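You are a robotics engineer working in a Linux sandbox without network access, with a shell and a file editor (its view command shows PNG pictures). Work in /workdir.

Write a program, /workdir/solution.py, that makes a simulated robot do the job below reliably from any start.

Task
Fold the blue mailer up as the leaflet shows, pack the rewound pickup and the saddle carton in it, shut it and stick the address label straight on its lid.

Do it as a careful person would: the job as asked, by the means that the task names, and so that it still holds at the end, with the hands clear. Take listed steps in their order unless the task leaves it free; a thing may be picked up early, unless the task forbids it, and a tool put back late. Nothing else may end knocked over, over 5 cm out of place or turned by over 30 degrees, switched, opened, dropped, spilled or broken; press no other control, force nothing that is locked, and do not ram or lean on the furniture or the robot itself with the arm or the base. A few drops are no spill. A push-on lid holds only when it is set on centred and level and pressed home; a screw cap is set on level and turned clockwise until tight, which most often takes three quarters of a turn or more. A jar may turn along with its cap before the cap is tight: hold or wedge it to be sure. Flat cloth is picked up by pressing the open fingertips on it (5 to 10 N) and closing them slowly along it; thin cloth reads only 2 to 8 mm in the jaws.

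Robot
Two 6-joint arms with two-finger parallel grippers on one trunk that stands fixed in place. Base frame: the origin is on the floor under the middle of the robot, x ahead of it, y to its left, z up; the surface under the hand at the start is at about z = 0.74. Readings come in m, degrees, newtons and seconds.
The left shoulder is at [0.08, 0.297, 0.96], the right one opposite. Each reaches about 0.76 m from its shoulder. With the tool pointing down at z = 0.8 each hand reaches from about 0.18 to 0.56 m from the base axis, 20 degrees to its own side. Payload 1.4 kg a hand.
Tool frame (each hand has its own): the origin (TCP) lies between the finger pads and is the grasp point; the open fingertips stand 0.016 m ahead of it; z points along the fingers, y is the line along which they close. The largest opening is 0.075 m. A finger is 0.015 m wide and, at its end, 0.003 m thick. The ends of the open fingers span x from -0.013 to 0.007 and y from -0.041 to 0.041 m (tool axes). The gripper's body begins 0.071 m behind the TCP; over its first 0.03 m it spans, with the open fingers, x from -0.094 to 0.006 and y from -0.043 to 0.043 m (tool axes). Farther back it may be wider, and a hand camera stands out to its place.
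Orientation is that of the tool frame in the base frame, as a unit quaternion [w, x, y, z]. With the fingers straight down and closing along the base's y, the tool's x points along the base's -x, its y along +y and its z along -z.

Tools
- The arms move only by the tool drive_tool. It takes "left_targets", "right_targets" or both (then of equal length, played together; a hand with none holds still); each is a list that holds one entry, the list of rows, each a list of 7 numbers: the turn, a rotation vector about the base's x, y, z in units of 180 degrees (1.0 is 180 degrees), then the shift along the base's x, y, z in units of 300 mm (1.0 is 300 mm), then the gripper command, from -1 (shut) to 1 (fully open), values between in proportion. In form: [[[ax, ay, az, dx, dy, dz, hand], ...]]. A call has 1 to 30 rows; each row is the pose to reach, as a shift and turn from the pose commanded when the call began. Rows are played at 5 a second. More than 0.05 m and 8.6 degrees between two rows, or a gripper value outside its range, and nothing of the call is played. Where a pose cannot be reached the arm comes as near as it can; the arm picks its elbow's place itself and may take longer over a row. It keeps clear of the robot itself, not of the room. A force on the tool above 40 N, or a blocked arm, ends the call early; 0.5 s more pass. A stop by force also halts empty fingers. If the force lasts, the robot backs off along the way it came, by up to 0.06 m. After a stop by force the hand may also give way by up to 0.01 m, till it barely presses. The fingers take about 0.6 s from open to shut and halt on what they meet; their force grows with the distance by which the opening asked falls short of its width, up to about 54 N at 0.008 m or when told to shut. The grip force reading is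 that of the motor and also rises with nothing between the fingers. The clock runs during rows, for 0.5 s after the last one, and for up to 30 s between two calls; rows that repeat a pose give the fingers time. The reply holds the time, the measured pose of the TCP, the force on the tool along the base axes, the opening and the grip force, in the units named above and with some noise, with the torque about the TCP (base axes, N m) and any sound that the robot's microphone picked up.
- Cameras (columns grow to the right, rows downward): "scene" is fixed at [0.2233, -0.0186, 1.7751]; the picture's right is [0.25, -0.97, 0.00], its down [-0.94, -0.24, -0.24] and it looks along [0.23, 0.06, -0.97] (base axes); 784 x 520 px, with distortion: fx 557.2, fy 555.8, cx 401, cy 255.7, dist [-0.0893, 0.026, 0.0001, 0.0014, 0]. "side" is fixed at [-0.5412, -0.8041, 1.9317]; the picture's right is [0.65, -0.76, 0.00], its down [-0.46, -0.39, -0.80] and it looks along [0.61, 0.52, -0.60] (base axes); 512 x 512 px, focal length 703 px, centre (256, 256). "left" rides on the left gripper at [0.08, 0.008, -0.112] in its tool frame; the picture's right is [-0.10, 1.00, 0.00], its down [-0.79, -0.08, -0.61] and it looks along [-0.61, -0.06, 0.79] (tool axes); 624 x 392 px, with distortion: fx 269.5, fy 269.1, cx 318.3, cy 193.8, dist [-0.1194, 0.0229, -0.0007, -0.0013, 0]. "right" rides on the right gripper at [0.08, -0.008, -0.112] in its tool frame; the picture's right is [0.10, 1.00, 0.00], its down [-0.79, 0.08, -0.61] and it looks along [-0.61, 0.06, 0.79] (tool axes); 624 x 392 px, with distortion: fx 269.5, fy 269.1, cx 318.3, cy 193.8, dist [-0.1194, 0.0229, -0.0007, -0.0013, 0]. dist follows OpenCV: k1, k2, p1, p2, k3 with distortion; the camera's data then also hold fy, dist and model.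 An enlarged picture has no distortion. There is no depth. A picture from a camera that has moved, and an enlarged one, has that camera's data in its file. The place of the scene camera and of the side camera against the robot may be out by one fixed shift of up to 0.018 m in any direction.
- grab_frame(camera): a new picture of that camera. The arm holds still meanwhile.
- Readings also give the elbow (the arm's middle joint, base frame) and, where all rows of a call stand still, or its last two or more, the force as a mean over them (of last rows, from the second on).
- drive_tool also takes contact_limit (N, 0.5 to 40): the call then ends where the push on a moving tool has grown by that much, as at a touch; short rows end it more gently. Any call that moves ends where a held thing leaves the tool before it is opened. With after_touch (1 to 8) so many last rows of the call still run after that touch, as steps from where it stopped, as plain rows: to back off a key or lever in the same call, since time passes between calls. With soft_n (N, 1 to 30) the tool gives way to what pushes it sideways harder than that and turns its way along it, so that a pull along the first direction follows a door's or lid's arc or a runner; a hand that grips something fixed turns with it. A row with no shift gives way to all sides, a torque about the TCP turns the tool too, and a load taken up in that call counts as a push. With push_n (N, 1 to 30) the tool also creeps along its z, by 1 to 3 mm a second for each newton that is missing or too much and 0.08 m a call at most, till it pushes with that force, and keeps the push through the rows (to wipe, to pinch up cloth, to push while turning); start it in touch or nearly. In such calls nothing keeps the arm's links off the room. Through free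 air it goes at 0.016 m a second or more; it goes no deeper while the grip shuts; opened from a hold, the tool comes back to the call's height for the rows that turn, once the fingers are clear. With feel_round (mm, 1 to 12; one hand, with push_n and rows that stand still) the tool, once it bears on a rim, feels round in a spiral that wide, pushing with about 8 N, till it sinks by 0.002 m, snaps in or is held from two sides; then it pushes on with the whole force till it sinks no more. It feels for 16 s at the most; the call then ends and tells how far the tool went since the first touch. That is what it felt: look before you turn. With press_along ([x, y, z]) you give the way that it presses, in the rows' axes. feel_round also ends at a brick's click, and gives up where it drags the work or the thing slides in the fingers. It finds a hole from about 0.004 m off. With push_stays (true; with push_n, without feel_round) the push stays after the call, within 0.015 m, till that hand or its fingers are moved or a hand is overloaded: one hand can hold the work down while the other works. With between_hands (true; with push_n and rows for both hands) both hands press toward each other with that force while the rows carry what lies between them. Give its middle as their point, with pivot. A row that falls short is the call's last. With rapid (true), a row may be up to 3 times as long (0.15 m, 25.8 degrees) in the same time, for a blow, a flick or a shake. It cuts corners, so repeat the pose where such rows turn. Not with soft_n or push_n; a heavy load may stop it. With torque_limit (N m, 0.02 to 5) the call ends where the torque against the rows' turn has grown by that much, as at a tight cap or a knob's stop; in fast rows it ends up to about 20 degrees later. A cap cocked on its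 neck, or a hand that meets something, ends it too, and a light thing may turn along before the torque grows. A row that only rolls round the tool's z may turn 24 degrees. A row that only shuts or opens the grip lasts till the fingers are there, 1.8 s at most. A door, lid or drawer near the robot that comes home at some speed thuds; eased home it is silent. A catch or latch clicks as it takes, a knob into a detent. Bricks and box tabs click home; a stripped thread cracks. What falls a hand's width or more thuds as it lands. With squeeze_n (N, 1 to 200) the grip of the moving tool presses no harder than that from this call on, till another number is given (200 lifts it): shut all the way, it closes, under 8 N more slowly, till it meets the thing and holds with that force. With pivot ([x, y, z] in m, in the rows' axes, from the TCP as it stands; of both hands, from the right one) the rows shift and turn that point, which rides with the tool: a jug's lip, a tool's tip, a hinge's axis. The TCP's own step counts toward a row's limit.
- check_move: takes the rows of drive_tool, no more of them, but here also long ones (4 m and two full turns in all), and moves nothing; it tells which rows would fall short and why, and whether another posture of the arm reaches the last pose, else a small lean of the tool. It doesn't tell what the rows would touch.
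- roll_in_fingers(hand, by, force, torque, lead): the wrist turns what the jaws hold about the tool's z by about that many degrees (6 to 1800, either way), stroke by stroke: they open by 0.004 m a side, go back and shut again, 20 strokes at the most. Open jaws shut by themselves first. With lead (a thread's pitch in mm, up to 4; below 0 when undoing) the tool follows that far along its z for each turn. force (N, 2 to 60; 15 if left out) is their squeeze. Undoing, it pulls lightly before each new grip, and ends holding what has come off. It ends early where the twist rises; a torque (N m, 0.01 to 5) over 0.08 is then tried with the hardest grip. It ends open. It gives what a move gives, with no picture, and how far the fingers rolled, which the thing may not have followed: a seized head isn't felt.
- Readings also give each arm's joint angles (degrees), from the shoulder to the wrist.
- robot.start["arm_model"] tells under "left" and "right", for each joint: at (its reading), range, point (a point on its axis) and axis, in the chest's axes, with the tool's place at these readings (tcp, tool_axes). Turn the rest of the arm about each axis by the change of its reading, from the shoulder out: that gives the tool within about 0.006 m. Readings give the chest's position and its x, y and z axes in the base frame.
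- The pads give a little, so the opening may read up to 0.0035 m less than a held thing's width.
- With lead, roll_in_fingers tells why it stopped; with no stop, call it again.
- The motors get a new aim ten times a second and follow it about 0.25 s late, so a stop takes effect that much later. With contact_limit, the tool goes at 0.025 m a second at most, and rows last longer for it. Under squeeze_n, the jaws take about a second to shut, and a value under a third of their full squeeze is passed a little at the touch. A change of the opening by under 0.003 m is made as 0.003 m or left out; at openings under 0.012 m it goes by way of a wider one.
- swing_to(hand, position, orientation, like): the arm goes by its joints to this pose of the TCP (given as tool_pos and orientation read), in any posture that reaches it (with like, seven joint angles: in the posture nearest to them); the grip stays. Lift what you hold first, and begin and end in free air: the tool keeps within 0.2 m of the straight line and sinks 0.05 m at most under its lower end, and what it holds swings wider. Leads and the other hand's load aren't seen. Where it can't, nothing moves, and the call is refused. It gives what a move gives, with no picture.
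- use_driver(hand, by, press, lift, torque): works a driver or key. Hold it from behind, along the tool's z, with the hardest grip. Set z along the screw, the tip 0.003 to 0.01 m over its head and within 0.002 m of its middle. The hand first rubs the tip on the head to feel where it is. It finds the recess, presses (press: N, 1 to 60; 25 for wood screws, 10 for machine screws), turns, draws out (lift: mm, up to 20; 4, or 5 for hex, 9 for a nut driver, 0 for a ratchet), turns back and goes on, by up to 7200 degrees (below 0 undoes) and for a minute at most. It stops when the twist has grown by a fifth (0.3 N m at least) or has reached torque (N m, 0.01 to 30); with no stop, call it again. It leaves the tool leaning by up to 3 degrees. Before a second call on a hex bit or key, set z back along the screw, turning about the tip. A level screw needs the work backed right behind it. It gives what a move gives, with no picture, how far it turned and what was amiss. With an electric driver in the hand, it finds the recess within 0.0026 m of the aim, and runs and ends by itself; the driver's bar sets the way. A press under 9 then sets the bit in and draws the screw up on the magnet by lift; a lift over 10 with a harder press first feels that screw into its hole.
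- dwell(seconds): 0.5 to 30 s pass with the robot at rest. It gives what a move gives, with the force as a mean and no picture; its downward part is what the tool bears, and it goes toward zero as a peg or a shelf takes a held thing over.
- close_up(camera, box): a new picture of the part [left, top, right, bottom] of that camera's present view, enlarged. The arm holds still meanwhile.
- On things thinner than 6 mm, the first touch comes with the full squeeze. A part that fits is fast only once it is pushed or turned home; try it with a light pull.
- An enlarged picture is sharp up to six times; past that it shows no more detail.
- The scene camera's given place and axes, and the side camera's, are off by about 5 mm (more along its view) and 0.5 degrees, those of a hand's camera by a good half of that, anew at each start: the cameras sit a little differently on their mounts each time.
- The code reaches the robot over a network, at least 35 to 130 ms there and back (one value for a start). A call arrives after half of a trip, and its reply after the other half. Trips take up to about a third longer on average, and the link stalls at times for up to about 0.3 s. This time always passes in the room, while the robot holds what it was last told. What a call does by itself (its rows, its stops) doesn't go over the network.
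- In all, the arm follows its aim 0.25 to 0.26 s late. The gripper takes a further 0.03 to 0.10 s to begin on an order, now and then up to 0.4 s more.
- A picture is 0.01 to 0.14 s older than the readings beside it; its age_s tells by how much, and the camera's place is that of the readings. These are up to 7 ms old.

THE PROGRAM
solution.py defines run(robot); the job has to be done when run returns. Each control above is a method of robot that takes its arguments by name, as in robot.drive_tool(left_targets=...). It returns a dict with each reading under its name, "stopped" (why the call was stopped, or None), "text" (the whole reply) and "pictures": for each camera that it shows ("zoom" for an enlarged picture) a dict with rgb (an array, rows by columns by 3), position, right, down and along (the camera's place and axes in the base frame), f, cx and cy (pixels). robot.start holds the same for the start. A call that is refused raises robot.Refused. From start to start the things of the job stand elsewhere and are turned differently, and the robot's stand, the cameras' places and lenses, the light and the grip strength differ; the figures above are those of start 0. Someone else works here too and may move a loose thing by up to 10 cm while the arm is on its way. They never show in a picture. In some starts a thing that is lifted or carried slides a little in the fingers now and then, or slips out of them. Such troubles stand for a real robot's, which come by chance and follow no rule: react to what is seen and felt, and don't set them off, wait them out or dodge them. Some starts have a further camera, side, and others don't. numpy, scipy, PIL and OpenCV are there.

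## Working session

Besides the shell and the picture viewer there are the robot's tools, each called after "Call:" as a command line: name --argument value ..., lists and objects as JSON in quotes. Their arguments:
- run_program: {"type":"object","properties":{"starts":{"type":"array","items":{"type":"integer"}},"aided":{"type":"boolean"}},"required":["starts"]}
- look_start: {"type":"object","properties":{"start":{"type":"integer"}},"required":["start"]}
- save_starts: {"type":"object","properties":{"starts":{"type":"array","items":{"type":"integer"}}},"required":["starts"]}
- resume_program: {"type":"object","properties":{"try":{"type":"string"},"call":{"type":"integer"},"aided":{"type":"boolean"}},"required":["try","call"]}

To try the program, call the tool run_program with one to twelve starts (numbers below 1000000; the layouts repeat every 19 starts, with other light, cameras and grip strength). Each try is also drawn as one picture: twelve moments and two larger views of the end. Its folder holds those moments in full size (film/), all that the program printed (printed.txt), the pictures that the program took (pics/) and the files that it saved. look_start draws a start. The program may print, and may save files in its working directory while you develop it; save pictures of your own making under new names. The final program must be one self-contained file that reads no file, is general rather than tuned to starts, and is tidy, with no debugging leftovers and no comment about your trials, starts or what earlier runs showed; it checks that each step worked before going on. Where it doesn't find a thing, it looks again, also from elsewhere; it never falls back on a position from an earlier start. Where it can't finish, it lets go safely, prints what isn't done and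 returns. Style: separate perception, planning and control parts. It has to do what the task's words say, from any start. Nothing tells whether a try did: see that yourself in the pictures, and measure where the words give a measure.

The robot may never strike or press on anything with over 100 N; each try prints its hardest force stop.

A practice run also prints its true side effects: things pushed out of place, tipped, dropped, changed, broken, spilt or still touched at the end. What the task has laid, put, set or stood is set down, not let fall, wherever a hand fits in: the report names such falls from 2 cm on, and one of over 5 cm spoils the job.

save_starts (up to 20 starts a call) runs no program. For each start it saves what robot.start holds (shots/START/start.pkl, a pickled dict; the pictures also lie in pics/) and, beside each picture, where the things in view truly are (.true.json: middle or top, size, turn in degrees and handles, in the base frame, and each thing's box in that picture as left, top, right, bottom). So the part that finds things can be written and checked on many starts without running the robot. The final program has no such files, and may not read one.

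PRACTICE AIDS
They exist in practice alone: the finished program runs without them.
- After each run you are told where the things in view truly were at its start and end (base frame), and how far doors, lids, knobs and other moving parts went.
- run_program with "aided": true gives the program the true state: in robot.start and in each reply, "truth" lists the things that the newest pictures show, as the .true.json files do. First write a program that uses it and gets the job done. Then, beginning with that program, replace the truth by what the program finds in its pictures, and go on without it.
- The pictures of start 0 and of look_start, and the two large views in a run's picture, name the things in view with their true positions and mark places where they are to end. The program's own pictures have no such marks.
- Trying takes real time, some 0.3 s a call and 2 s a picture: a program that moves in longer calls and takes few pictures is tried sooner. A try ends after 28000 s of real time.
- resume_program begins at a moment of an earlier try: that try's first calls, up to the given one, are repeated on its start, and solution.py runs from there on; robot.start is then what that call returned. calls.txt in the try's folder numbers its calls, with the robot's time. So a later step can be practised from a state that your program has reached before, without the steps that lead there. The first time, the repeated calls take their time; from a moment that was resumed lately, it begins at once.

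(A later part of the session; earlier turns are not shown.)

View /workdir/dev/v.png

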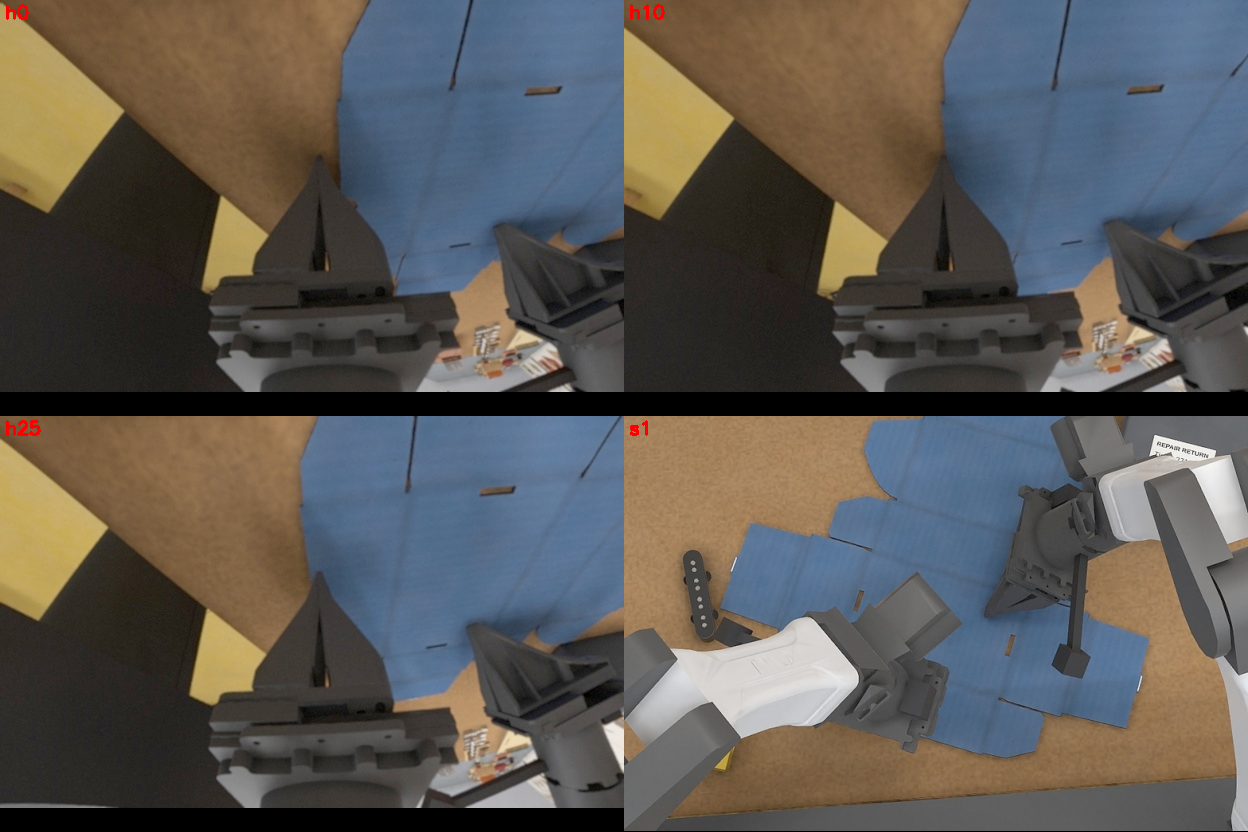

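```bash
cd /workdir; ls; wc -l src/*.py dev/*.py; cat src/10_geometry.py src/20_things.py
```

```text
__pycache__
dev
pics
runs
shots
solution.py
src
start0
   92 src/10_geometry.py
  105 src/20_things.py
  128 src/30_arm.py
  207 src/40_perception.py
   16 src/50_planning.py
  109 src/60_control.py
   23 dev/a1.py
   17 dev/a2.py
   14 dev/a3.py
   27 dev/a4.py
   52 dev/a5.py
   23 dev/cal.py
   18 dev/e1.py
   24 dev/e2.py
   26 dev/e3.py
   23 dev/e4.py
    3 dev/e5.py
   27 dev/e6.py
   23 dev/geom0.py
   57 dev/harness.py
   91 dev/lib0.py
   43 dev/lib1.py
   47 dev/lib2.py
   27 dev/lib3.py
   13 dev/mont.py
   17 dev/t1.py
 1252 total
"""Fold a roll-end mailer, pack two things in it, shut it and label it.

Lengths are in millimetres, joint angles in radians and all other angles in degrees.
The mailer's own frame has X to the right, Y from the front wall to the lid and Z up.
"""
import itertools

import cv2
import numpy as np
from scipy.optimize import least_squares
from scipy.spatial.transform import Rotation

X, Y, Z = np.eye(3)
HANDS = ("left", "right")
SIDE = {"left": -1, "right": 1}


class Trouble(Exception):
    """A step cannot be done or did not work."""


# ======================================================================================
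# Geometry
# ======================================================================================

def sin(degrees):
    return np.sin(np.radians(degrees))


def cos(degrees):
    return np.cos(np.radians(degrees))


def unit(v):
    v = np.asarray(v, float)
    return v / np.linalg.norm(v, axis=-1, keepdims=True)


def turn(axis, degrees):
    return cv2.Rodrigues(unit(axis) * np.radians(degrees))[0]


def pose(position=(0, 0, 0), axes=np.eye(3)):
    position, axes = np.asarray(position, float), np.asarray(axes, float)
    frame = np.zeros(np.broadcast_shapes(position.shape[:-1], axes.shape[:-2]) + (4, 4))
    frame[..., :3, :3], frame[..., :3, 3], frame[..., 3, 3] = axes, position, 1
    return frame


def small_motion(x):
    """The pose for a shift x[:3] and a rotation vector x[3:6] in degrees."""
    return pose(x[:3], cv2.Rodrigues(np.radians(np.array(x[3:6], float)))[0])


def flat_pose(x, y, yaw, z):
    return pose((x, y, z), turn(Z, yaw))


def yaw_of(frame):
    return np.degrees(np.arctan2(frame[1, 0], frame[0, 0]))


def wrap(angle, period=360):
    return (angle + period / 2) % period - period / 2


def apply(frame, points):
    return np.asarray(points, float) @ frame[:3, :3].T + frame[:3, 3]


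def inverse(frame):
    return np.linalg.inv(frame)


def turn_between(a, b):
    """The rotation vector, in degrees, that takes the axes of pose a to those of pose b."""
    return np.degrees(Rotation.from_matrix(b[..., :3, :3] @ np.swapaxes(a[..., :3, :3], -1, -2)).as_rotvec())


def blend(a, b, share):
    axes = cv2.Rodrigues(np.radians(turn_between(a, b)) * share)[0] @ a[:3, :3]
    return pose(a[:3, 3] * (1 - share) + b[:3, 3] * share, axes)


def arc(centre, radius, first, last, count):
    return [(centre[0] + radius * cos(a), centre[1] + radius * sin(a)) for a in np.linspace(first, last, count)]


def rectangle(x0, x1, y0, y1):
    return [(x0, y0), (x1, y0), (x1, y1), (x0, y1)]


# ======================================================================================
# Models of the things
# ======================================================================================

TABLE = 740.0
CARD = 2.6
HALF_WIDTH, HALF_DEPTH, WALL = 83.3, 51.5, 58.0


class Panel:
    """A flat piece of the blank: its outline there, and the crease that joins it to its parent."""

    def __init__(self, parent, hinge, outward, outline):
        self.parent = parent
        self.hinge = np.array([*hinge, CARD / 2])
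        self.outward = np.array([*outward, 0.0])
        self.axis = np.cross(self.outward, Z)
        self.outline = np.array(outline, float)
        if cv2.contourArea(self.outline.astype(np.float32), oriented=True) < 0:
            self.outline = self.outline[::-1]
        hull = cv2.convexHull(self.outline.astype(np.float32))[:, 0].astype(float)
        along = unit(np.roll(hull, -1, 0) - hull)
        self.normals = np.c_[along[:, 1], -along[:, 0]]
        self.limits = (self.normals * hull).sum(1)


def cut_panels():
    def mirrored(half):
        return half + [(-x, y) for x, y in half[::-1] if x > 0.01]

    panels = {
        "base": Panel(None, (0, 0), (0, 1), rectangle(-HALF_WIDTH, HALF_WIDTH, -HALF_DEPTH, HALF_DEPTH)),
        "front": Panel("base", (0, -HALF_DEPTH), (0, -1),
                       mirrored(arc((0, -109.6), 11, 90, 0, 5) + [(80, -109.6), (80, -HALF_DEPTH)])),
        "back": Panel("base", (0, HALF_DEPTH), (0, 1), rectangle(-80, 80, HALF_DEPTH, 109.4)),
        "lid": Panel("back", (0, 109.4), (0, 1), rectangle(-72.5, 72.5, 109.4, 209.4)),
        "tuck": Panel("lid", (0, 209.4), (0, 1), mirrored([(67.3, 209.4)] + arc((46.3, 240.3), 21, 0, 90, 5))),
    }
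    ear = [(80, 55), (123.5, 55), (127.5, 59), (127.5, 92), (102, 106), (80, 107.3)]
    wing = [(72.5, 112.5), (79, 113.5), (86, 116.5), (94.5, 122.3), (103, 130.5), (113, 143.5), (121, 155),
            (121, 185.5), (72.5, 202.5)]
    for name, s in SIDE.items():
        def add(part, parent, hinge_x, outline):
            panels[f"{name} {part}"] = Panel(parent, (s * hinge_x, 0), (s, 0), [(s * x, y) for x, y in outline])
        add("front ear", "front", 80, [(x, -y) for x, y in ear])
        add("back ear", "back", 80, ear)
        add("outer", "base", HALF_WIDTH, rectangle(HALF_WIDTH, 141.3, -52.9, 52.9))
        add("top", f"{name} outer", 141.3, rectangle(141.3, 148.1, -48.7, 48.7))
        add("inner", f"{name} top", 148.1, [(148.1, -48.4), (204.3, -45.8), (204.3, 45.8), (148.1, 48.4)])
        add("wing", "lid", 72, wing)
    return panels


PANELS = cut_panels()
CREASES = [name for name in PANELS if name != "base"]


class Mailer:
    """The mailer's place on the table and the angle of each crease."""

    def __init__(self, frame, angles=None):
        self.frame = frame
        self.angles = dict.fromkeys(CREASES, 0.0) | (angles or {})

    def folded(self, angles):
        return Mailer(self.frame, self.angles | angles)

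    def moved(self, frame):
        return Mailer(frame, self.angles)

    def panel_frames(self):
        """For each panel, the pose that takes its points from the flat blank to the room."""
        frames = {"base": self.frame}
        for name in CREASES:
            panel = PANELS[name]
            axes = turn(panel.axis, self.angles[name])
            frames[name] = frames[panel.parent] @ pose(panel.hinge - axes @ panel.hinge, axes)
        return frames

    def point(self, x, y, z=0.0):
        return apply(self.frame, (x, y, z))

    def distances(self, points, names=PANELS):
        """How far each point is from the nearest of these panels."""
        frames = self.panel_frames()
        nearest = np.full(points.shape[:-1], np.inf)
        for name in names:
            panel, local = PANELS[name], apply(inverse(frames[name]), points)
            beside = (local[..., :2] @ panel.normals.T - panel.limits).max(-1)
            above = np.abs(local[..., 2] - CARD / 2) - CARD / 2
            nearest = np.minimum(nearest, np.hypot(np.maximum(beside, 0), np.maximum(above, 0)))
        return nearest


class Block:
    """A box-shaped thing or obstacle; the frame's origin is its middle."""

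    def __init__(self, frame, size):
        self.frame, self.size = frame, np.array(size, float)

    def distances(self, points):
        beyond = np.abs(apply(inverse(self.frame), points)) - self.size / 2
        return np.linalg.norm(np.maximum(beyond, 0), axis=-1) + np.minimum(beyond.max(-1), 0)
```

```bash
cd /workdir; cat src/30_arm.py src/40_perception.py
```

```text
# ======================================================================================
# Model of the arms
# ======================================================================================

FINGER_TIP = 16.0
FULL_OPENING = 75.0
SHOULDER_OUT, UPPER_ARM, FOREARM, WRIST, HAND_LENGTH, HAND_OFFSET = 20.0, 264.0, 252.24, 74.0, 166.3, 44.0
FOREARM_BEND = np.radians(13.76)
REAL_JOINTS = [0, 1, 3, 4, 5, 6]
DOWN = np.diag([-1.0, 1.0, -1.0])
TIP_IN_TOOL = pose((0, 0, FINGER_TIP))
PLATFORM = Block(pose((0, 0, 868)), (330, 900, 50))


def spin(axis, angles):
    """Rotation matrices about the x, y or z axis (0, 1 or 2) for an array of angles in radians."""
    i, j = (axis + 1) % 3, (axis + 2) % 3
    matrix = np.zeros(np.shape(angles) + (3, 3))
    matrix[..., axis, axis] = 1
    matrix[..., i, i] = matrix[..., j, j] = np.cos(angles)
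    matrix[..., j, i], matrix[..., i, j] = np.sin(angles), -np.sin(angles)
    return matrix


def finger_balls(opening):
    """Spheres (x, y, z, radius) that fill both fingers, in the frame between the fingertips."""
    balls = []
    for back, thick, heel in ((1.5, 3, -5.5), (6, 3.6, -9), (12, 4.2, -14), (19, 5, -20), (27, 6.5, -27),
                              (36, 11, -33), (47, 15, -42), (60, 20, -56), (74, 22, -82)):
        for x in np.linspace(heel, 7 - thick / 2, max(2, int((7 - heel) / max(thick, 7)) + 1)):
            balls += [(x, s * (opening / 2 + 0.045 * back + thick / 2), -back, thick / 2) for s in (-1, 1)]
    return np.array(balls)


BODY_BALLS = np.array([(x, y, -104, 15) for x in np.linspace(-81, -7, 4) for y in np.linspace(-30, 30, 4)]
                      + [(-44, 0, -z, 32) for z in (135, 160, 181)] + [(-84, 0, -130, 14)]
                      + [(x, 0, -139, 8) for x in (0, 20, 40, 60)] + [(87, 0, -138, 22)])


class Arm:
    """Kinematics of one arm. Poses are those of the point between the fingertips."""

    def __init__(self, name, model, chest):
        self.name = name
        self.mirror = -SIDE[name]
        points = 1000 * (np.array(model["point"]) + chest)
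        self.root = np.array([points[0, 0], points[0, 1], points[1, 2]])
        self.limits = np.radians(np.array(model["range"])[REAL_JOINTS])
        self.zero_error = np.zeros(6)

    def skeleton(self, q):
        """Shoulder, elbow, wrist and hand joints, the wrist's axes and the fingertips' pose."""
        heading = spin(2, -self.mirror * q[..., 0])
        upper = q[..., 1]
        fore = upper + q[..., 2] - FOREARM_BEND
        pitch = upper + q[..., 2] + q[..., 3]
        shoulder = self.root + SHOULDER_OUT * heading[..., 0]
        elbow = shoulder + UPPER_ARM * (heading @ spin(1, upper))[..., 2]
        wrist = elbow + FOREARM * (heading @ spin(1, fore))[..., 2]
        wrist_axes = heading @ spin(1, pitch - np.pi)
        hand = wrist - WRIST * wrist_axes[..., 2]
        axes = wrist_axes @ spin(0, self.mirror * (q[..., 4] - np.pi / 2)) @ spin(2, self.mirror * q[..., 5]) @ DOWN
        tip = pose(hand + axes @ (HAND_OFFSET, 0, HAND_LENGTH + FINGER_TIP), axes)
        return shoulder, elbow, wrist, hand, wrist_axes, tip

    def forward(self, q):
        return self.skeleton(q)[-1]

    def solve(self, tip):
        """Joint angles for poses of the fingertips, and how many degrees they stay within the limits."""
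        axes = tip[..., :3, :3]
        hand = tip[..., :3, 3] - axes @ (HAND_OFFSET, 0, HAND_LENGTH + FINGER_TIP) - self.root
        heading = np.arctan2(hand[..., 1], hand[..., 0])
        local = spin(2, -heading) @ axes @ DOWN
        tilt = np.arctan2(local[..., 0, 2], local[..., 2, 2])
        yaw = np.arcsin(np.clip(-local[..., 1, 2], -1, 1))
        roll = np.arctan2(local[..., 1, 0], local[..., 1, 1])
        out = np.hypot(hand[..., 0], hand[..., 1]) - SHOULDER_OUT + WRIST * np.sin(tilt)
        up = hand[..., 2] + WRIST * np.cos(tilt)
        stretch = (out ** 2 + up ** 2 - UPPER_ARM ** 2 - FOREARM ** 2) / (2 * UPPER_ARM * FOREARM)
        bend = np.arccos(np.clip(stretch, -1, 1))
        upper = np.arctan2(out, up) - np.arctan2(FOREARM * np.sin(bend), UPPER_ARM + FOREARM * np.cos(bend))
        elbow = bend + FOREARM_BEND
        q = np.stack([-self.mirror * heading, upper, elbow, tilt + np.pi - upper - elbow,
                      self.mirror * yaw + np.pi / 2, self.mirror * roll], -1)
        slack = np.degrees(np.minimum(q - self.limits[:, 0], self.limits[:, 1] - q).min(-1))
        slack = np.minimum(slack, np.degrees(np.minimum(bend, np.pi / 2 - np.abs(yaw))) - 12)
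        return q, np.where(stretch < 1, slack, -90)

    def sag(self, q):
        """How far each joint gives under the arm's weight beyond what its motor reads."""
        shoulder, elbow, wrist, hand, axes, tip = self.skeleton(q)
        gripper = tip[..., :3, 3] + tip[..., :3, :3] @ (-42, 0, -116)
        loads = [((shoulder + elbow) / 2, 1.4), ((elbow + wrist) / 2, 1.0), ((wrist + hand) / 2, 0.45),
                 (hand, 0.4), (gripper, 0.7)]

        def moment(joint, axis, carried):
            return sum((np.cross(at - joint, -0.00981 * mass * Z) * axis).sum(-1) for at, mass in carried)

        give = np.zeros(q.shape)
        give[..., 1] = 0.07 * moment(shoulder, axes[..., 1], loads)
        give[..., 3] = 0.6 * moment(wrist, axes[..., 1], loads[2:])
        give[..., 4] = 0.35 * moment(hand, self.mirror * axes[..., 0], loads[4:])
        return np.radians(give)

    def true_joints(self, motor):
        return motor + self.zero_error + self.sag(motor)

    def motor_joints(self, q):
        return q - self.zero_error - self.sag(q)

    def balls(self, q, opening):
        """Centres and radii of spheres that fill the fingers (first), the hand and the arm."""
        shoulder, elbow, wrist, hand, axes, tip = self.skeleton(q)
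        local = np.vstack([finger_balls(opening), BODY_BALLS])
        centres = [tip[..., None, :3, 3] + local[:, :3] @ np.swapaxes(tip[..., :3, :3], -1, -2)]
        radii = [local[:, 3]]
        ahead = axes[..., 0]
        hump = elbow + 58 * np.cross(unit(wrist - elbow), axes[..., 1])
        for a, b, radius, count in ((shoulder, elbow, 40, 5), (hump, wrist, 38, 7), (wrist, hand, 34, 3),
                                    (hand + 40 * ahead, hand + 68 * ahead, 39, 2),
                                    (wrist + 30 * ahead, wrist + 60 * ahead, 30, 2)):
            share = np.linspace(0, 1, count)[:, None]
            centres.append(a[..., None, :] * (1 - share) + b[..., None, :] * share)
            radii.append(np.full(count, radius))
        return np.concatenate(centres, -2), np.concatenate(radii)


# ======================================================================================
# Perception: pictures, the flat blank, calibration
# ======================================================================================

class View:
    """A picture with the camera that took it."""

    def __init__(self, picture):
        self.rgb = np.asarray(picture["rgb"])
        left, _, right = np.linalg.svd(np.c_[picture["right"], picture["down"], picture["along"]])
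        self.given = pose(1000 * np.asarray(picture["position"]), left @ right)
        self.frame = self.given
        self.focal = np.array([picture["f"], picture.get("fy", picture["f"])], float)
        self.centre = np.array([picture["cx"], picture["cy"]], float) - 0.5
        self.dist = np.array(picture.get("dist", np.zeros(5)), float)
        self.size = np.array(self.rgb.shape[1::-1])
        self.hand = self.motor = None
        self.smooth = cv2.GaussianBlur(self.rgb.astype(np.float32), (0, 0), 0.8) + 6
        self.blue = (self.smooth[..., 2] - self.smooth[..., 0]) / (self.smooth[..., 2] + self.smooth[..., 0])

    def project(self, points, frame=None):
        """Pixels of points in the room; those far outside the lens's field come out off the picture."""
        frame = self.frame if frame is None else frame
        local = (np.asarray(points, float) - frame[:3, 3]) @ frame[:3, :3]
        depth = np.maximum(local[..., 2], 1.0)
        x, y = local[..., 0] / depth, local[..., 1] / depth
        r2 = np.minimum(x * x + y * y, 3.2)
        k1, k2, p1, p2, k3 = self.dist
        radial = 1 + k1 * r2 + k2 * r2 ** 2 + k3 * r2 ** 3
        near = r2 < 3.2
        bent = np.stack([x * radial + near * (2 * p1 * x * y + p2 * (r2 + 2 * x * x)),
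                         y * radial + near * (p1 * (r2 + 2 * y * y) + 2 * p2 * x * y)], -1)
        return bent * self.focal + self.centre

    def rays(self, pixels):
        matrix = np.array([[self.focal[0], 0, self.centre[0]], [0, self.focal[1], self.centre[1]], [0, 0, 1]])
        stop = (cv2.TERM_CRITERIA_COUNT, 20, 0)
        flat = cv2.undistortPointsIter(np.asarray(pixels, float).reshape(-1, 1, 2), matrix, self.dist, None, None, stop)
        return unit(np.c_[flat[:, 0], np.ones(len(flat))] @ self.frame[:3, :3].T)

    def on_level(self, pixels, height):
        rays = self.rays(pixels)
        return self.frame[:3, 3] + rays * ((height - self.frame[2, 3]) / rays[:, 2:])

    def shows(self, points, margin=0):
        pixels = self.project(points)
        return ((pixels >= margin) & (pixels < self.size - margin)).all(-1)

    def top_view(self, image, plane, reach, step):
        """The image laid onto a plane: rows along its Y, columns along its X, from -reach to reach."""
        line = np.arange(-reach, reach + 0.1 * step, step)
        grid = np.stack([*np.meshgrid(line, line), np.zeros((len(line),) * 2)], -1)
        return sample(image, self.project(apply(plane, grid)))


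def sample(image, pixels):
    pixels = np.clip(pixels, -9, 9999).astype(np.float32)
    return cv2.remap(image, pixels[..., 0], pixels[..., 1], cv2.INTER_LINEAR,
                     borderMode=cv2.BORDER_CONSTANT, borderValue=(np.nan,) * 4)


def outline_marks(step):
    """Points along the panels' edges: (panel, point in the flat blank, outward direction, is it a cut edge)."""
    marks = []
    flat = Mailer(np.eye(4))
    for name, panel in PANELS.items():
        for a, b in zip(panel.outline, np.roll(panel.outline, -1, 0)):
            length = np.linalg.norm(b - a)
            if length < 6:
                continue
            along = (b - a) / length
            outward = np.array([along[1], -along[0], 0])
            count = max(1, int((length - 4) / step))
            for s in 2 + (np.arange(count) + 0.5) * (length - 4) / count:
                point = np.array([*(a + along * s), CARD / 2])
                marks.append((name, point, outward, flat.distances(point + 4 * outward) > 2))
    return marks


BLANK_EDGE = np.array([(point, outward) for _, point, outward, cut in outline_marks(5) if cut])


def search_blank(view, near, reach, yaws):
    """The pose of the flat blank that best covers the blue in a picture, and the share it explains."""
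    step, half = 3.0, 282
    plane = pose((near[0], near[1], TABLE + CARD))
    blue = np.nan_to_num(view.top_view(view.blue, plane, reach + half, step))
    evidence = (blue > 0.2).astype(np.float32) - (blue < -0.15)
    best = (-np.inf, None)
    for yaw in yaws:
        stencil = np.zeros((int(2 * half / step) + 1,) * 2, np.float32)
        for panel in PANELS.values():
            corners = (panel.outline @ turn(Z, yaw)[:2, :2].T + half) / step
            cv2.fillPoly(stencil, [np.round(corners * 16).astype(np.int32)], 1.0, shift=4)
        rim = cv2.dilate(stencil, np.ones((9, 9))) - stencil
        _, score, _, (column, row) = cv2.minMaxLoc(cv2.matchTemplate(evidence, stencil - rim, cv2.TM_CCORR))
        score /= (stencil + rim).sum()
        if score > best[0]:
            best = (score, flat_pose(near[0] + column * step - reach, near[1] + row * step - reach, yaw, TABLE))
    return best[1], best[0]


def edge_normals(view, points, outward, along, frame=None):
    """Pixels of edge points and the directions across the edge in the picture."""
    pixels = view.project(points, frame)
    tangent = unit(view.project(points + along, frame) - pixels + 1e-9)
    normals = np.stack([tangent[:, 1], -tangent[:, 0]], -1)
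    flip = ((view.project(points + outward, frame) - pixels) * normals).sum(-1) < 0
    return pixels, np.where(flip[:, None], -normals, normals)


def blank_edges(view, blank, frame, reach):
    """Where the flat blank's edges show in a picture: their points on the blank, pixels and normals."""
    local, outward = BLANK_EDGE[:, 0].copy(), BLANK_EDGE[:, 1] @ blank[:3, :3].T
    facing = ((frame[:3, 3] - apply(blank, local)) * outward).sum(-1) > 0
    local[:, 2] = np.where(facing, 0, CARD)
    pixels, normals = edge_normals(view, apply(blank, local), outward, np.cross(outward, Z), frame)
    steps = np.arange(-reach - 3, reach + 3.1, 0.5)
    blue = sample(view.blue, pixels[:, None] + normals[:, None] * steps[:, None])
    fall = np.where((blue[:, :-12] > 0.12) & (blue[:, 12:] < -0.12), blue[:, 4:-8] - blue[:, 8:-4], 0)
    window = np.clip(fall.argmax(1)[:, None] + np.arange(-3, 4), 0, fall.shape[1] - 1)
    weights = np.take_along_axis(fall, window, 1) ** 2 + 1e-9
    found = pixels + normals * ((steps[6:-6][window] * weights).sum(1) / weights.sum(1))[:, None]
    seen = fall.max(1) > 0.1
    return local[seen], found[seen], normals[seen]


def edge_errors(view, edges, blank, frame):
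    local, found, normals = edges
    return ((view.project(apply(blank, local), frame) - found) * normals).sum(-1)


def fit_camera(view, blank, frame):
    """Move a camera until the blank's outline matches its picture; gives the pose and the edges."""
    scale = np.array([20, 20, 20, 4, 4, 4.0])
    about_blank = pose(blank[:3, 3])
    x = np.zeros(6)

    def moved(x):
        return about_blank @ small_motion(x) @ inverse(about_blank) @ frame

    for reach in (24, 14, 8, 4, 3):
        edges = blank_edges(view, blank, moved(x), reach)
        x = least_squares(lambda x: np.r_[edge_errors(view, edges, blank, moved(x)), x / scale], x,
                          loss="soft_l1", f_scale=max(0.5, reach / 10), x_scale=scale).x
    good = np.abs(edge_errors(view, edges, blank, moved(x))) < 1.5
    return moved(x), tuple(part[good] for part in edges)


def read_blank(view, near, reach, yaws):
    """Find the flat blank in a picture: its pose as that camera has it, and its edges; or None."""
    rough, score = search_blank(view, near, reach, yaws)
    if score < 0.15:
        return None
    frame, edges = fit_camera(view, rough, view.frame)
    if len(edges[0]) < 45:
        return None
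    seen = view.frame @ inverse(frame) @ rough
    return flat_pose(seen[0, 3], seen[1, 3], yaw_of(seen), TABLE), edges


class Calibration:
    """What the readings and the cameras' data are off by, found from pictures of the flat blank."""

    def __init__(self, arms):
        self.arms = arms
        self.mounts = {camera: np.zeros(6) for camera in (*HANDS, "scene")}
        self.sightings = []
        self.fingertips = {hand: [] for hand in HANDS}

    def camera_frame(self, view, zero_error=None, mount=None):
        if view.hand is None:
            mount = self.mounts["scene"] if mount is None else mount
            return view.given @ small_motion(mount)
        arm = self.arms[view.hand]
        zero_error = arm.zero_error if zero_error is None else zero_error
        mount = self.mounts[view.hand] if mount is None else mount
        return arm.forward(view.motor + zero_error + view.sag) @ view.mount @ small_motion(mount)

    def solve(self, blank):
        """Fit the joints' zero errors, the cameras' mounts and the blank's pose; gives that pose."""
        spread = np.r_[[1.5] * 12, ([2.5] * 3 + [0.3] * 3) * 2, [11] * 3, [0.5] * 3, 30, 30, 5]

        def unpack(x):
            zero = {"left": np.radians(x[:6]), "right": np.radians(x[6:12]), None: None}
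            mounts = {"left": x[12:18], "right": x[18:24], None: x[24:30]}
            return zero, mounts, blank @ flat_pose(*x[30:], 0)

        def errors(x):
            zero, mounts, frame = unpack(x)
            parts = [x / spread]
            for view, edges in self.sightings:
                camera = self.camera_frame(view, zero[view.hand], mounts[view.hand])
                parts.append(edge_errors(view, edges, frame, camera) * 3 / np.sqrt(len(edges[0])))
            for hand in HANDS:
                for view, point, pixel in self.fingertips[hand]:
                    camera = view.mount @ small_motion(mounts[hand])
                    parts.append((view.project(point, camera) - pixel) * 600 / view.focal)
            return np.concatenate(parts)

        zero, mounts, frame = unpack(least_squares(errors, np.zeros(33), x_scale=spread, max_nfev=15).x)
        for hand in HANDS:
            self.arms[hand].zero_error, self.mounts[hand] = zero[hand], mounts[hand]
        self.mounts["scene"] = mounts[None]
        return frame
```

```bash
cd /workdir; cat src/50_planning.py src/60_control.py dev/harness.py dev/cal.py dev/e6.py dev/mk.sh dev/out.sh
```

```text
# ======================================================================================
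# Planning
# ======================================================================================

def natural_pose(arm, position, pitch=0.0, sideways=0.0, roll=0.0):
    """Fingers down in the arm's own plane, then pitched outward, swung sideways and rolled."""
    heading = np.degrees(np.arctan2(*(np.asarray(position)[:2] - arm.root[:2])[::-1]))
    return pose(position, turn(Z, heading) @ turn(Y, -pitch) @ turn(X, sideways) @ turn(Z, roll) @ DOWN)


def joint_path(arm, start, goal):
    first, last = arm.solve(start)[0], arm.solve(goal)[0]
    count = int(np.degrees(np.abs(last - first)).max() / 4) + 3
    return arm.forward(first + (last - first) * np.linspace(0, 1, count)[1:, None])


# ======================================================================================
# Control
# ======================================================================================

class Rig:
    """Drives the arms along true fingertip poses and takes calibrated pictures."""

    def __init__(self, robot):
        self.robot = robot
        self.reply = start = robot.start
        self.arms = {hand: Arm(hand, start["arm_model"][hand], start["chest position"]) for hand in HANDS}
        self.calibration = Calibration(self.arms)
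        self.lenses = {name: View(picture) for name, picture in start["pictures"].items()}
        self.mounts = {hand: inverse(self.read_tip(hand)) @ self.lenses[hand].given for hand in HANDS}
        self.command = {hand: self.read_tip(hand) for hand in HANDS}
        self.grip = dict.fromkeys(HANDS, FULL_OPENING)

    def read_tip(self, hand):
        w, x, y, z = self.reply[f"{hand}_orientation"]
        axes = Rotation.from_quat([x, y, z, w]).as_matrix()
        return pose(1000 * np.array(self.reply[f"{hand}_tool_pos"]), axes) @ TIP_IN_TOOL

    def motor(self, hand):
        return np.radians(np.array(self.reply[f"{hand}_joint angles"])[REAL_JOINTS])

    def tip(self, hand):
        """Where the fingertips truly are."""
        arm = self.arms[hand]
        return arm.forward(arm.true_joints(arm.solve(self.read_tip(hand))[0]))

    def aim(self, hand):
        """Where the fingertips would truly be if the arm met its command."""
        arm = self.arms[hand]
        return arm.forward(arm.true_joints(arm.solve(self.command[hand])[0]))

    def opening(self, hand):
        return 1000 * self.reply[f"{hand}_opening"]

    def force(self, hand):
        return np.array(self.reply[f"{hand}_wrist_force"])

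    def rows(self, hand, commands):
        start, tools = self.command[hand] @ inverse(TIP_IN_TOOL), commands @ inverse(TIP_IN_TOOL)
        grip = np.full((len(tools), 1), 2 * self.grip[hand] / FULL_OPENING - 1)
        return np.hstack([turn_between(start, tools) / 180, (tools - start)[:, :3, 3] / 300, grip]).tolist()

    def drive(self, paths, grip=None, speed=60, hold=1, **options):
        """Move the hands through their poses together, at a speed in mm/s; gives False if cut short."""
        self.grip.update(grip or {})
        paths = {hand: [self.aim(hand)] for hand in grip or {}} | paths
        paths = {hand: [self.aim(hand), *np.reshape(path, (-1, 4, 4))] for hand, path in paths.items()}
        commands = {}
        for hand, poses in resample(paths, speed / 5).items():
            arm = self.arms[hand]
            joints, slack = arm.solve(np.array(poses + poses[-1:] * hold))
            if slack.min() < -12:
                raise Trouble(f"a pose is out of the {hand} arm's reach")
            commands[hand] = arm.forward(arm.motor_joints(joints))
        for first in range(0, len(next(iter(commands.values()))), 30):
            part = {hand: poses[first:first + 30] for hand, poses in commands.items()}
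            self.reply = self.robot.drive_tool(**{f"{hand}_targets": [self.rows(hand, poses)]
                                                  for hand, poses in part.items()}, **options)
            if self.reply["stopped"] or "out of reach" in self.reply["text"]:
                self.command.update({hand: self.read_tip(hand) for hand in part})
                return False
            self.command.update({hand: poses[-1] for hand, poses in part.items()})
        return True

    def look(self, camera, around=None, radius=None):
        """A picture, enlarged to a ball round a point if one is given."""
        if around is None:
            self.reply = self.reply | self.robot.grab_frame(camera=camera)
            return self.placed(View(self.reply["pictures"][camera]), camera)
        lens = self.lenses[camera]
        frame = self.camera_frame(camera)
        half = radius * lens.focal[0] / np.linalg.norm(around - frame[:3, 3]) * lens.size / lens.size[1]
        half = np.clip(half, lens.size / 12, lens.size / 2 - 1)
        middle = np.clip(lens.project(around, frame), half, lens.size - half)
        self.reply = self.reply | self.robot.close_up(camera=camera, box=[int(v) for v in (*middle - half, *middle + half)])
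        return self.placed(View(self.reply["pictures"]["zoom"]), camera)

    def camera_frame(self, camera):
        mount = small_motion(self.calibration.mounts.get(camera, np.zeros(6)))
        return (self.tip(camera) @ self.mounts[camera] if camera in HANDS else self.lenses[camera].given) @ mount

    def placed(self, view, camera):
        if camera in HANDS:
            arm = self.arms[camera]
            view.hand, view.mount = camera, self.mounts[camera]
            view.motor = arm.solve(self.read_tip(camera))[0]
            view.sag = arm.sag(view.motor)
        view.frame = self.camera_frame(camera)
        return view


def resample(paths, step):
    """Cut the hands' paths into rows of equal time; a short path waits at its end."""
    count = max(len(path) for path in paths.values())
    paths = {hand: np.array(path + path[-1:] * (count - len(path))) for hand, path in paths.items()}
    lengths = np.max([np.maximum(np.linalg.norm(np.diff(path[:, :3, 3], axis=0), axis=1) / min(step, 42),
                                 np.linalg.norm(turn_between(path[:-1], path[1:]), axis=1) / min(step / 2, 7.5))
                      for path in paths.values()], 0)
    clock = np.r_[0, np.cumsum(lengths + 1e-6)]
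    places = np.interp(np.linspace(0, clock[-1], int(np.ceil(clock[-1])) + 1)[1:], clock, np.arange(count))
    legs = np.minimum(places.astype(int), count - 2)
    return {hand: [blend(path[leg], path[leg + 1], place - leg) for leg, place in zip(legs, places)]
            for hand, path in paths.items()}


# ---------------- dev harness
import signal, pickle, os, time, json
np.set_printoptions(precision=1, suppress=True, linewidth=200)
def watchdog(sec):
    def boom(*a): raise RuntimeError('watchdog')
    signal.signal(signal.SIGALRM,boom); signal.alarm(sec)
SHORT={n:''.join(w[0] for w in n.split()) if ' ' in n else n for n in CREASES}
def truth_name(n):
    return n.replace('blue mailer ','').replace('wall top','top').replace(' wall','').replace('lid wing','wing').replace(' flap','')
class Spy:
    def __init__(s,robot):
        s.robot=robot; s.start=robot.start; s.n=0; s.truth={}; s.fresh=set(); s.take(robot.start); s.Refused=getattr(robot,'Refused',Exception); s.hist=[]
    def take(s,r):
        if 'truth' in r:
            s.fresh=set()
            for t in r['truth']: s.truth[truth_name(t['name'])]=t; s.fresh.add(truth_name(t['name']))
    def __getattr__(s,k):
        f=getattr(s.robot,k)
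        def call(**kw):
            r=f(**kw); s.n+=1; s.take(r)
            if k!='check_move':
                extra=[l for l in r['text'].split('\n') if not l.startswith(('time','left_','right_','chest','left joints','right joints','taken')) and 'f, cx' not in l]
                if r['stopped'] or extra: print(f'  !![{s.n}]',r['stopped'],[e[:170] for e in extra])
            return r
        return call
    def frame(s):
        t=s.truth['blue mailer']; return flat_pose(t['centre'][0]*1000,t['centre'][1]*1000,t['yaw'],TABLE)
    def angles(s): return {k:t['now'] for k,t in s.truth.items() if 'now' in t and k in CREASES}
def rep(rig,M,tag=''):
    s=rig.robot; I=inverse(M); o=f'[{s.n}] {tag:9s}'
    for h in HANDS:
        t=rig.tip(h)
        if t[2,3]<880: o+=f' {h[0]}{np.round((I@t)[:3,3]).astype(int)}e{I[:3,:3]@(t-rig.aim(h))[:3,3]}F{I[:3,:3]@rig.force(h)}'.replace('  ',' ')
    if 'blue mailer' in s.truth:
        m=s.truth['blue mailer']; o+=f' M{np.round(apply(I,np.array(m["centre"])*1000)).astype(int)}y{wrap(m["yaw"]-yaw_of(M)):.0f}t{m["tilt"]}'
    print(o,' '.join(f'{SHORT[k]}{"=" if k in s.fresh else "~"}{a:.0f}' for k,a in s.angles().items() if abs(a)>0.9))
def save(view,name): cv2.imwrite(name+'.jpg',view.rgb[:,:,::-1])
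def checkpoint(obj,rig,name):
    spy=rig.robot; rig.robot=None; rig.reply={k:v for k,v in rig.reply.items() if k!='pictures'}
    sg=rig.calibration.sightings; rig.calibration.sightings=[]
    with open(f'ck_{name}.pkl','wb') as f: Pk(f).dump((obj,spy.n,spy.truth))
    rig.robot=spy; rig.calibration.sightings=sg; print(f'CHECKPOINT {name} call {spy.n}')
class Pk(pickle.Pickler):
    def persistent_id(s,o):
        if isinstance(o,type) and globals().get(o.__name__) is o and o.__module__ not in ('builtins',) and not o.__module__.startswith(('scipy','numpy')): return o.__name__
    def reducer_override(s,o):
        c=type(o)
        if globals().get(c.__name__) is c and not c.__module__.startswith(('scipy','numpy','builtins')):
            import copyreg; return copyreg._reconstructor,(c,object,None),o.__dict__
        return NotImplemented
class Un(pickle.Unpickler):
    def persistent_load(s,n): return globals()[n]
def restore(robot,path):
    obj,n,truth=Un(open(path,'rb')).load(); spy=Spy(robot); spy.n=n; spy.truth=truth|spy.truth; return obj,spy
def tool(M,p,lean,cam):
    z=-unit(lean); x=np.asarray(cam,float); x=unit(x-z*(x@z))
    return M@pose(p,np.c_[x,np.cross(z,x),z])
CALIBRATION_POSES = [(0, 20, 150, 0, 0, 0), (-30, 0, 110, 20, 25, 70), (30, 40, 120, -15, -25, 60), (0, -10, 100, 25, -20, -20),
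                     (30, 20, 130, -10, 25, -70), (-20, 40, 110, 10, -10, -90)]
def park(rig,hand): return natural_pose(rig.arms[hand],(300,-SIDE[hand]*430,1000))
def travel(rig,goals,**kw):
    return rig.drive({h:joint_path(rig.arms[h],rig.aim(h),g) for h,g in goals.items()},speed=200,**kw)
def calibrate(rig):
    travel(rig,{h:park(rig,h) for h in HANDS},grip=dict.fromkeys(HANDS,0))
    v=rig.look('scene'); blank,edges=read_blank(v,(330,0),240,np.arange(-150,-29,3)); cal=rig.calibration
    v=rig.look('scene',apply(blank,(0,60,0)),260); blank,edges=read_blank(v,blank[:2,3],9,[yaw_of(blank)]); cal.sightings.append((v,edges))
    for h in HANDS:
        for x,y,z,pitch,side,roll in CALIBRATION_POSES:
            p=apply(blank,(x,y,z)); p[0]=max(p[0],300)
            T=natural_pose(rig.arms[h],p,pitch,side,roll)
            if rig.arms[h].solve(T)[1]<3: print('skip'); continue
            travel(rig,{h:T},hold=2); v=rig.look(h)
            got=read_blank(v,blank[:2,3],45,yaw_of(blank)+np.arange(-8,9,2))
            if got is None: print('none'); continue
            cal.sightings.append((v,got[1]))
        travel(rig,{h:park(rig,h)})
    t=time.time(); blank=cal.solve(blank)
    print('cal',time.time()-t,[ (len(e[0]),round(float(np.std(edge_errors(v,e,blank,cal.camera_frame(v)))),1)) for v,e in cal.sightings])
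    print({h:np.degrees(rig.arms[h].zero_error) for h in HANDS},cal.mounts,blank[:2,3],yaw_of(blank))
    return blank
def run(robot):
    watchdog(500)
    rig=Rig(Spy(robot)); M=calibrate(rig); checkpoint((rig,M),rig,'cal')
    pin=lambda z: tool(M,[45,20,z],[0.6,0.25,1],[0,-1,0])
    lf=lambda y,z: tool(M,[-45,y,z],[-0.2,-0.1,1],[-1,0,0])
    travel(rig,{'left':lf(-122,150),'right':pin(150)})
    rig.drive({'left':lf(-122,20),'right':pin(20)}); rep(rig,M,'hover')
    for z in (4,0,-4,-8):
        rig.drive({'right':pin(z)},speed=25); rep(rig,M,f'pin{z}')
    for z in (4,0,-2):
        rig.drive({'left':lf(-122,z)},speed=25); rep(rig,M,f'dn{z}')
    for y in (-113,-109,-105):
        rig.drive({'left':lf(y,-1)},speed=25); rep(rig,M,f'y{y}')
    save(rig.look('left'),'h0')
    ar=lambda a,r: lf(-51.5-r*cos(a),-1+r*sin(a))
    for a0,a1 in ((0,10),(10,25),(25,45)):
        rig.drive({'left':[ar(a,53.5) for a in np.linspace(a0,a1,5)]},speed=25); save(rig.look('left'),f'h{a1}'); rep(rig,M,f'arc{a1}')
    def face(a,r=48,o=3): return lf(-51.5-r*cos(a)-o*sin(a),1.3+r*sin(a)-o*cos(a))
    cur=45
    for top in (60,90,120,150):
        rig.drive({'left':[face(a) for a in np.arange(cur,top+1,5)]},speed=40); save(rig.look('left'),f'hp{top}'); rep(rig,M,f'push{top}')
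        cur=top-45
        rig.drive({'left':[face(a) for a in np.arange(top,cur-1,-5)]},speed=40); save(rig.look('left'),f'hr{top}'); rep(rig,M,f'back{cur}')
    rig.drive({'left':[face(a) for a in np.arange(cur,30,-5)]},speed=40); rep(rig,M,'away')
    for s in (5,30):
        rig.reply=rig.robot.dwell(seconds=s); rep(rig,M,'wait')
    save(rig.look('scene',apply(M,(0,0,0)),200),'s1')
#!/bin/bash
cd /workdir; cat src/*.py dev/harness.py "$@" > solution.py; python3 -m py_compile solution.py; date +%T
#!/bin/bash
cd /workdir; n=$(ls -d runs/* | tail -1 | cut -c1-8); for d in ${n}_*; do echo "== $d"; cut -c1-${1:-250} $d/printed.txt | tail -${2:-70}; done; date +%T
```

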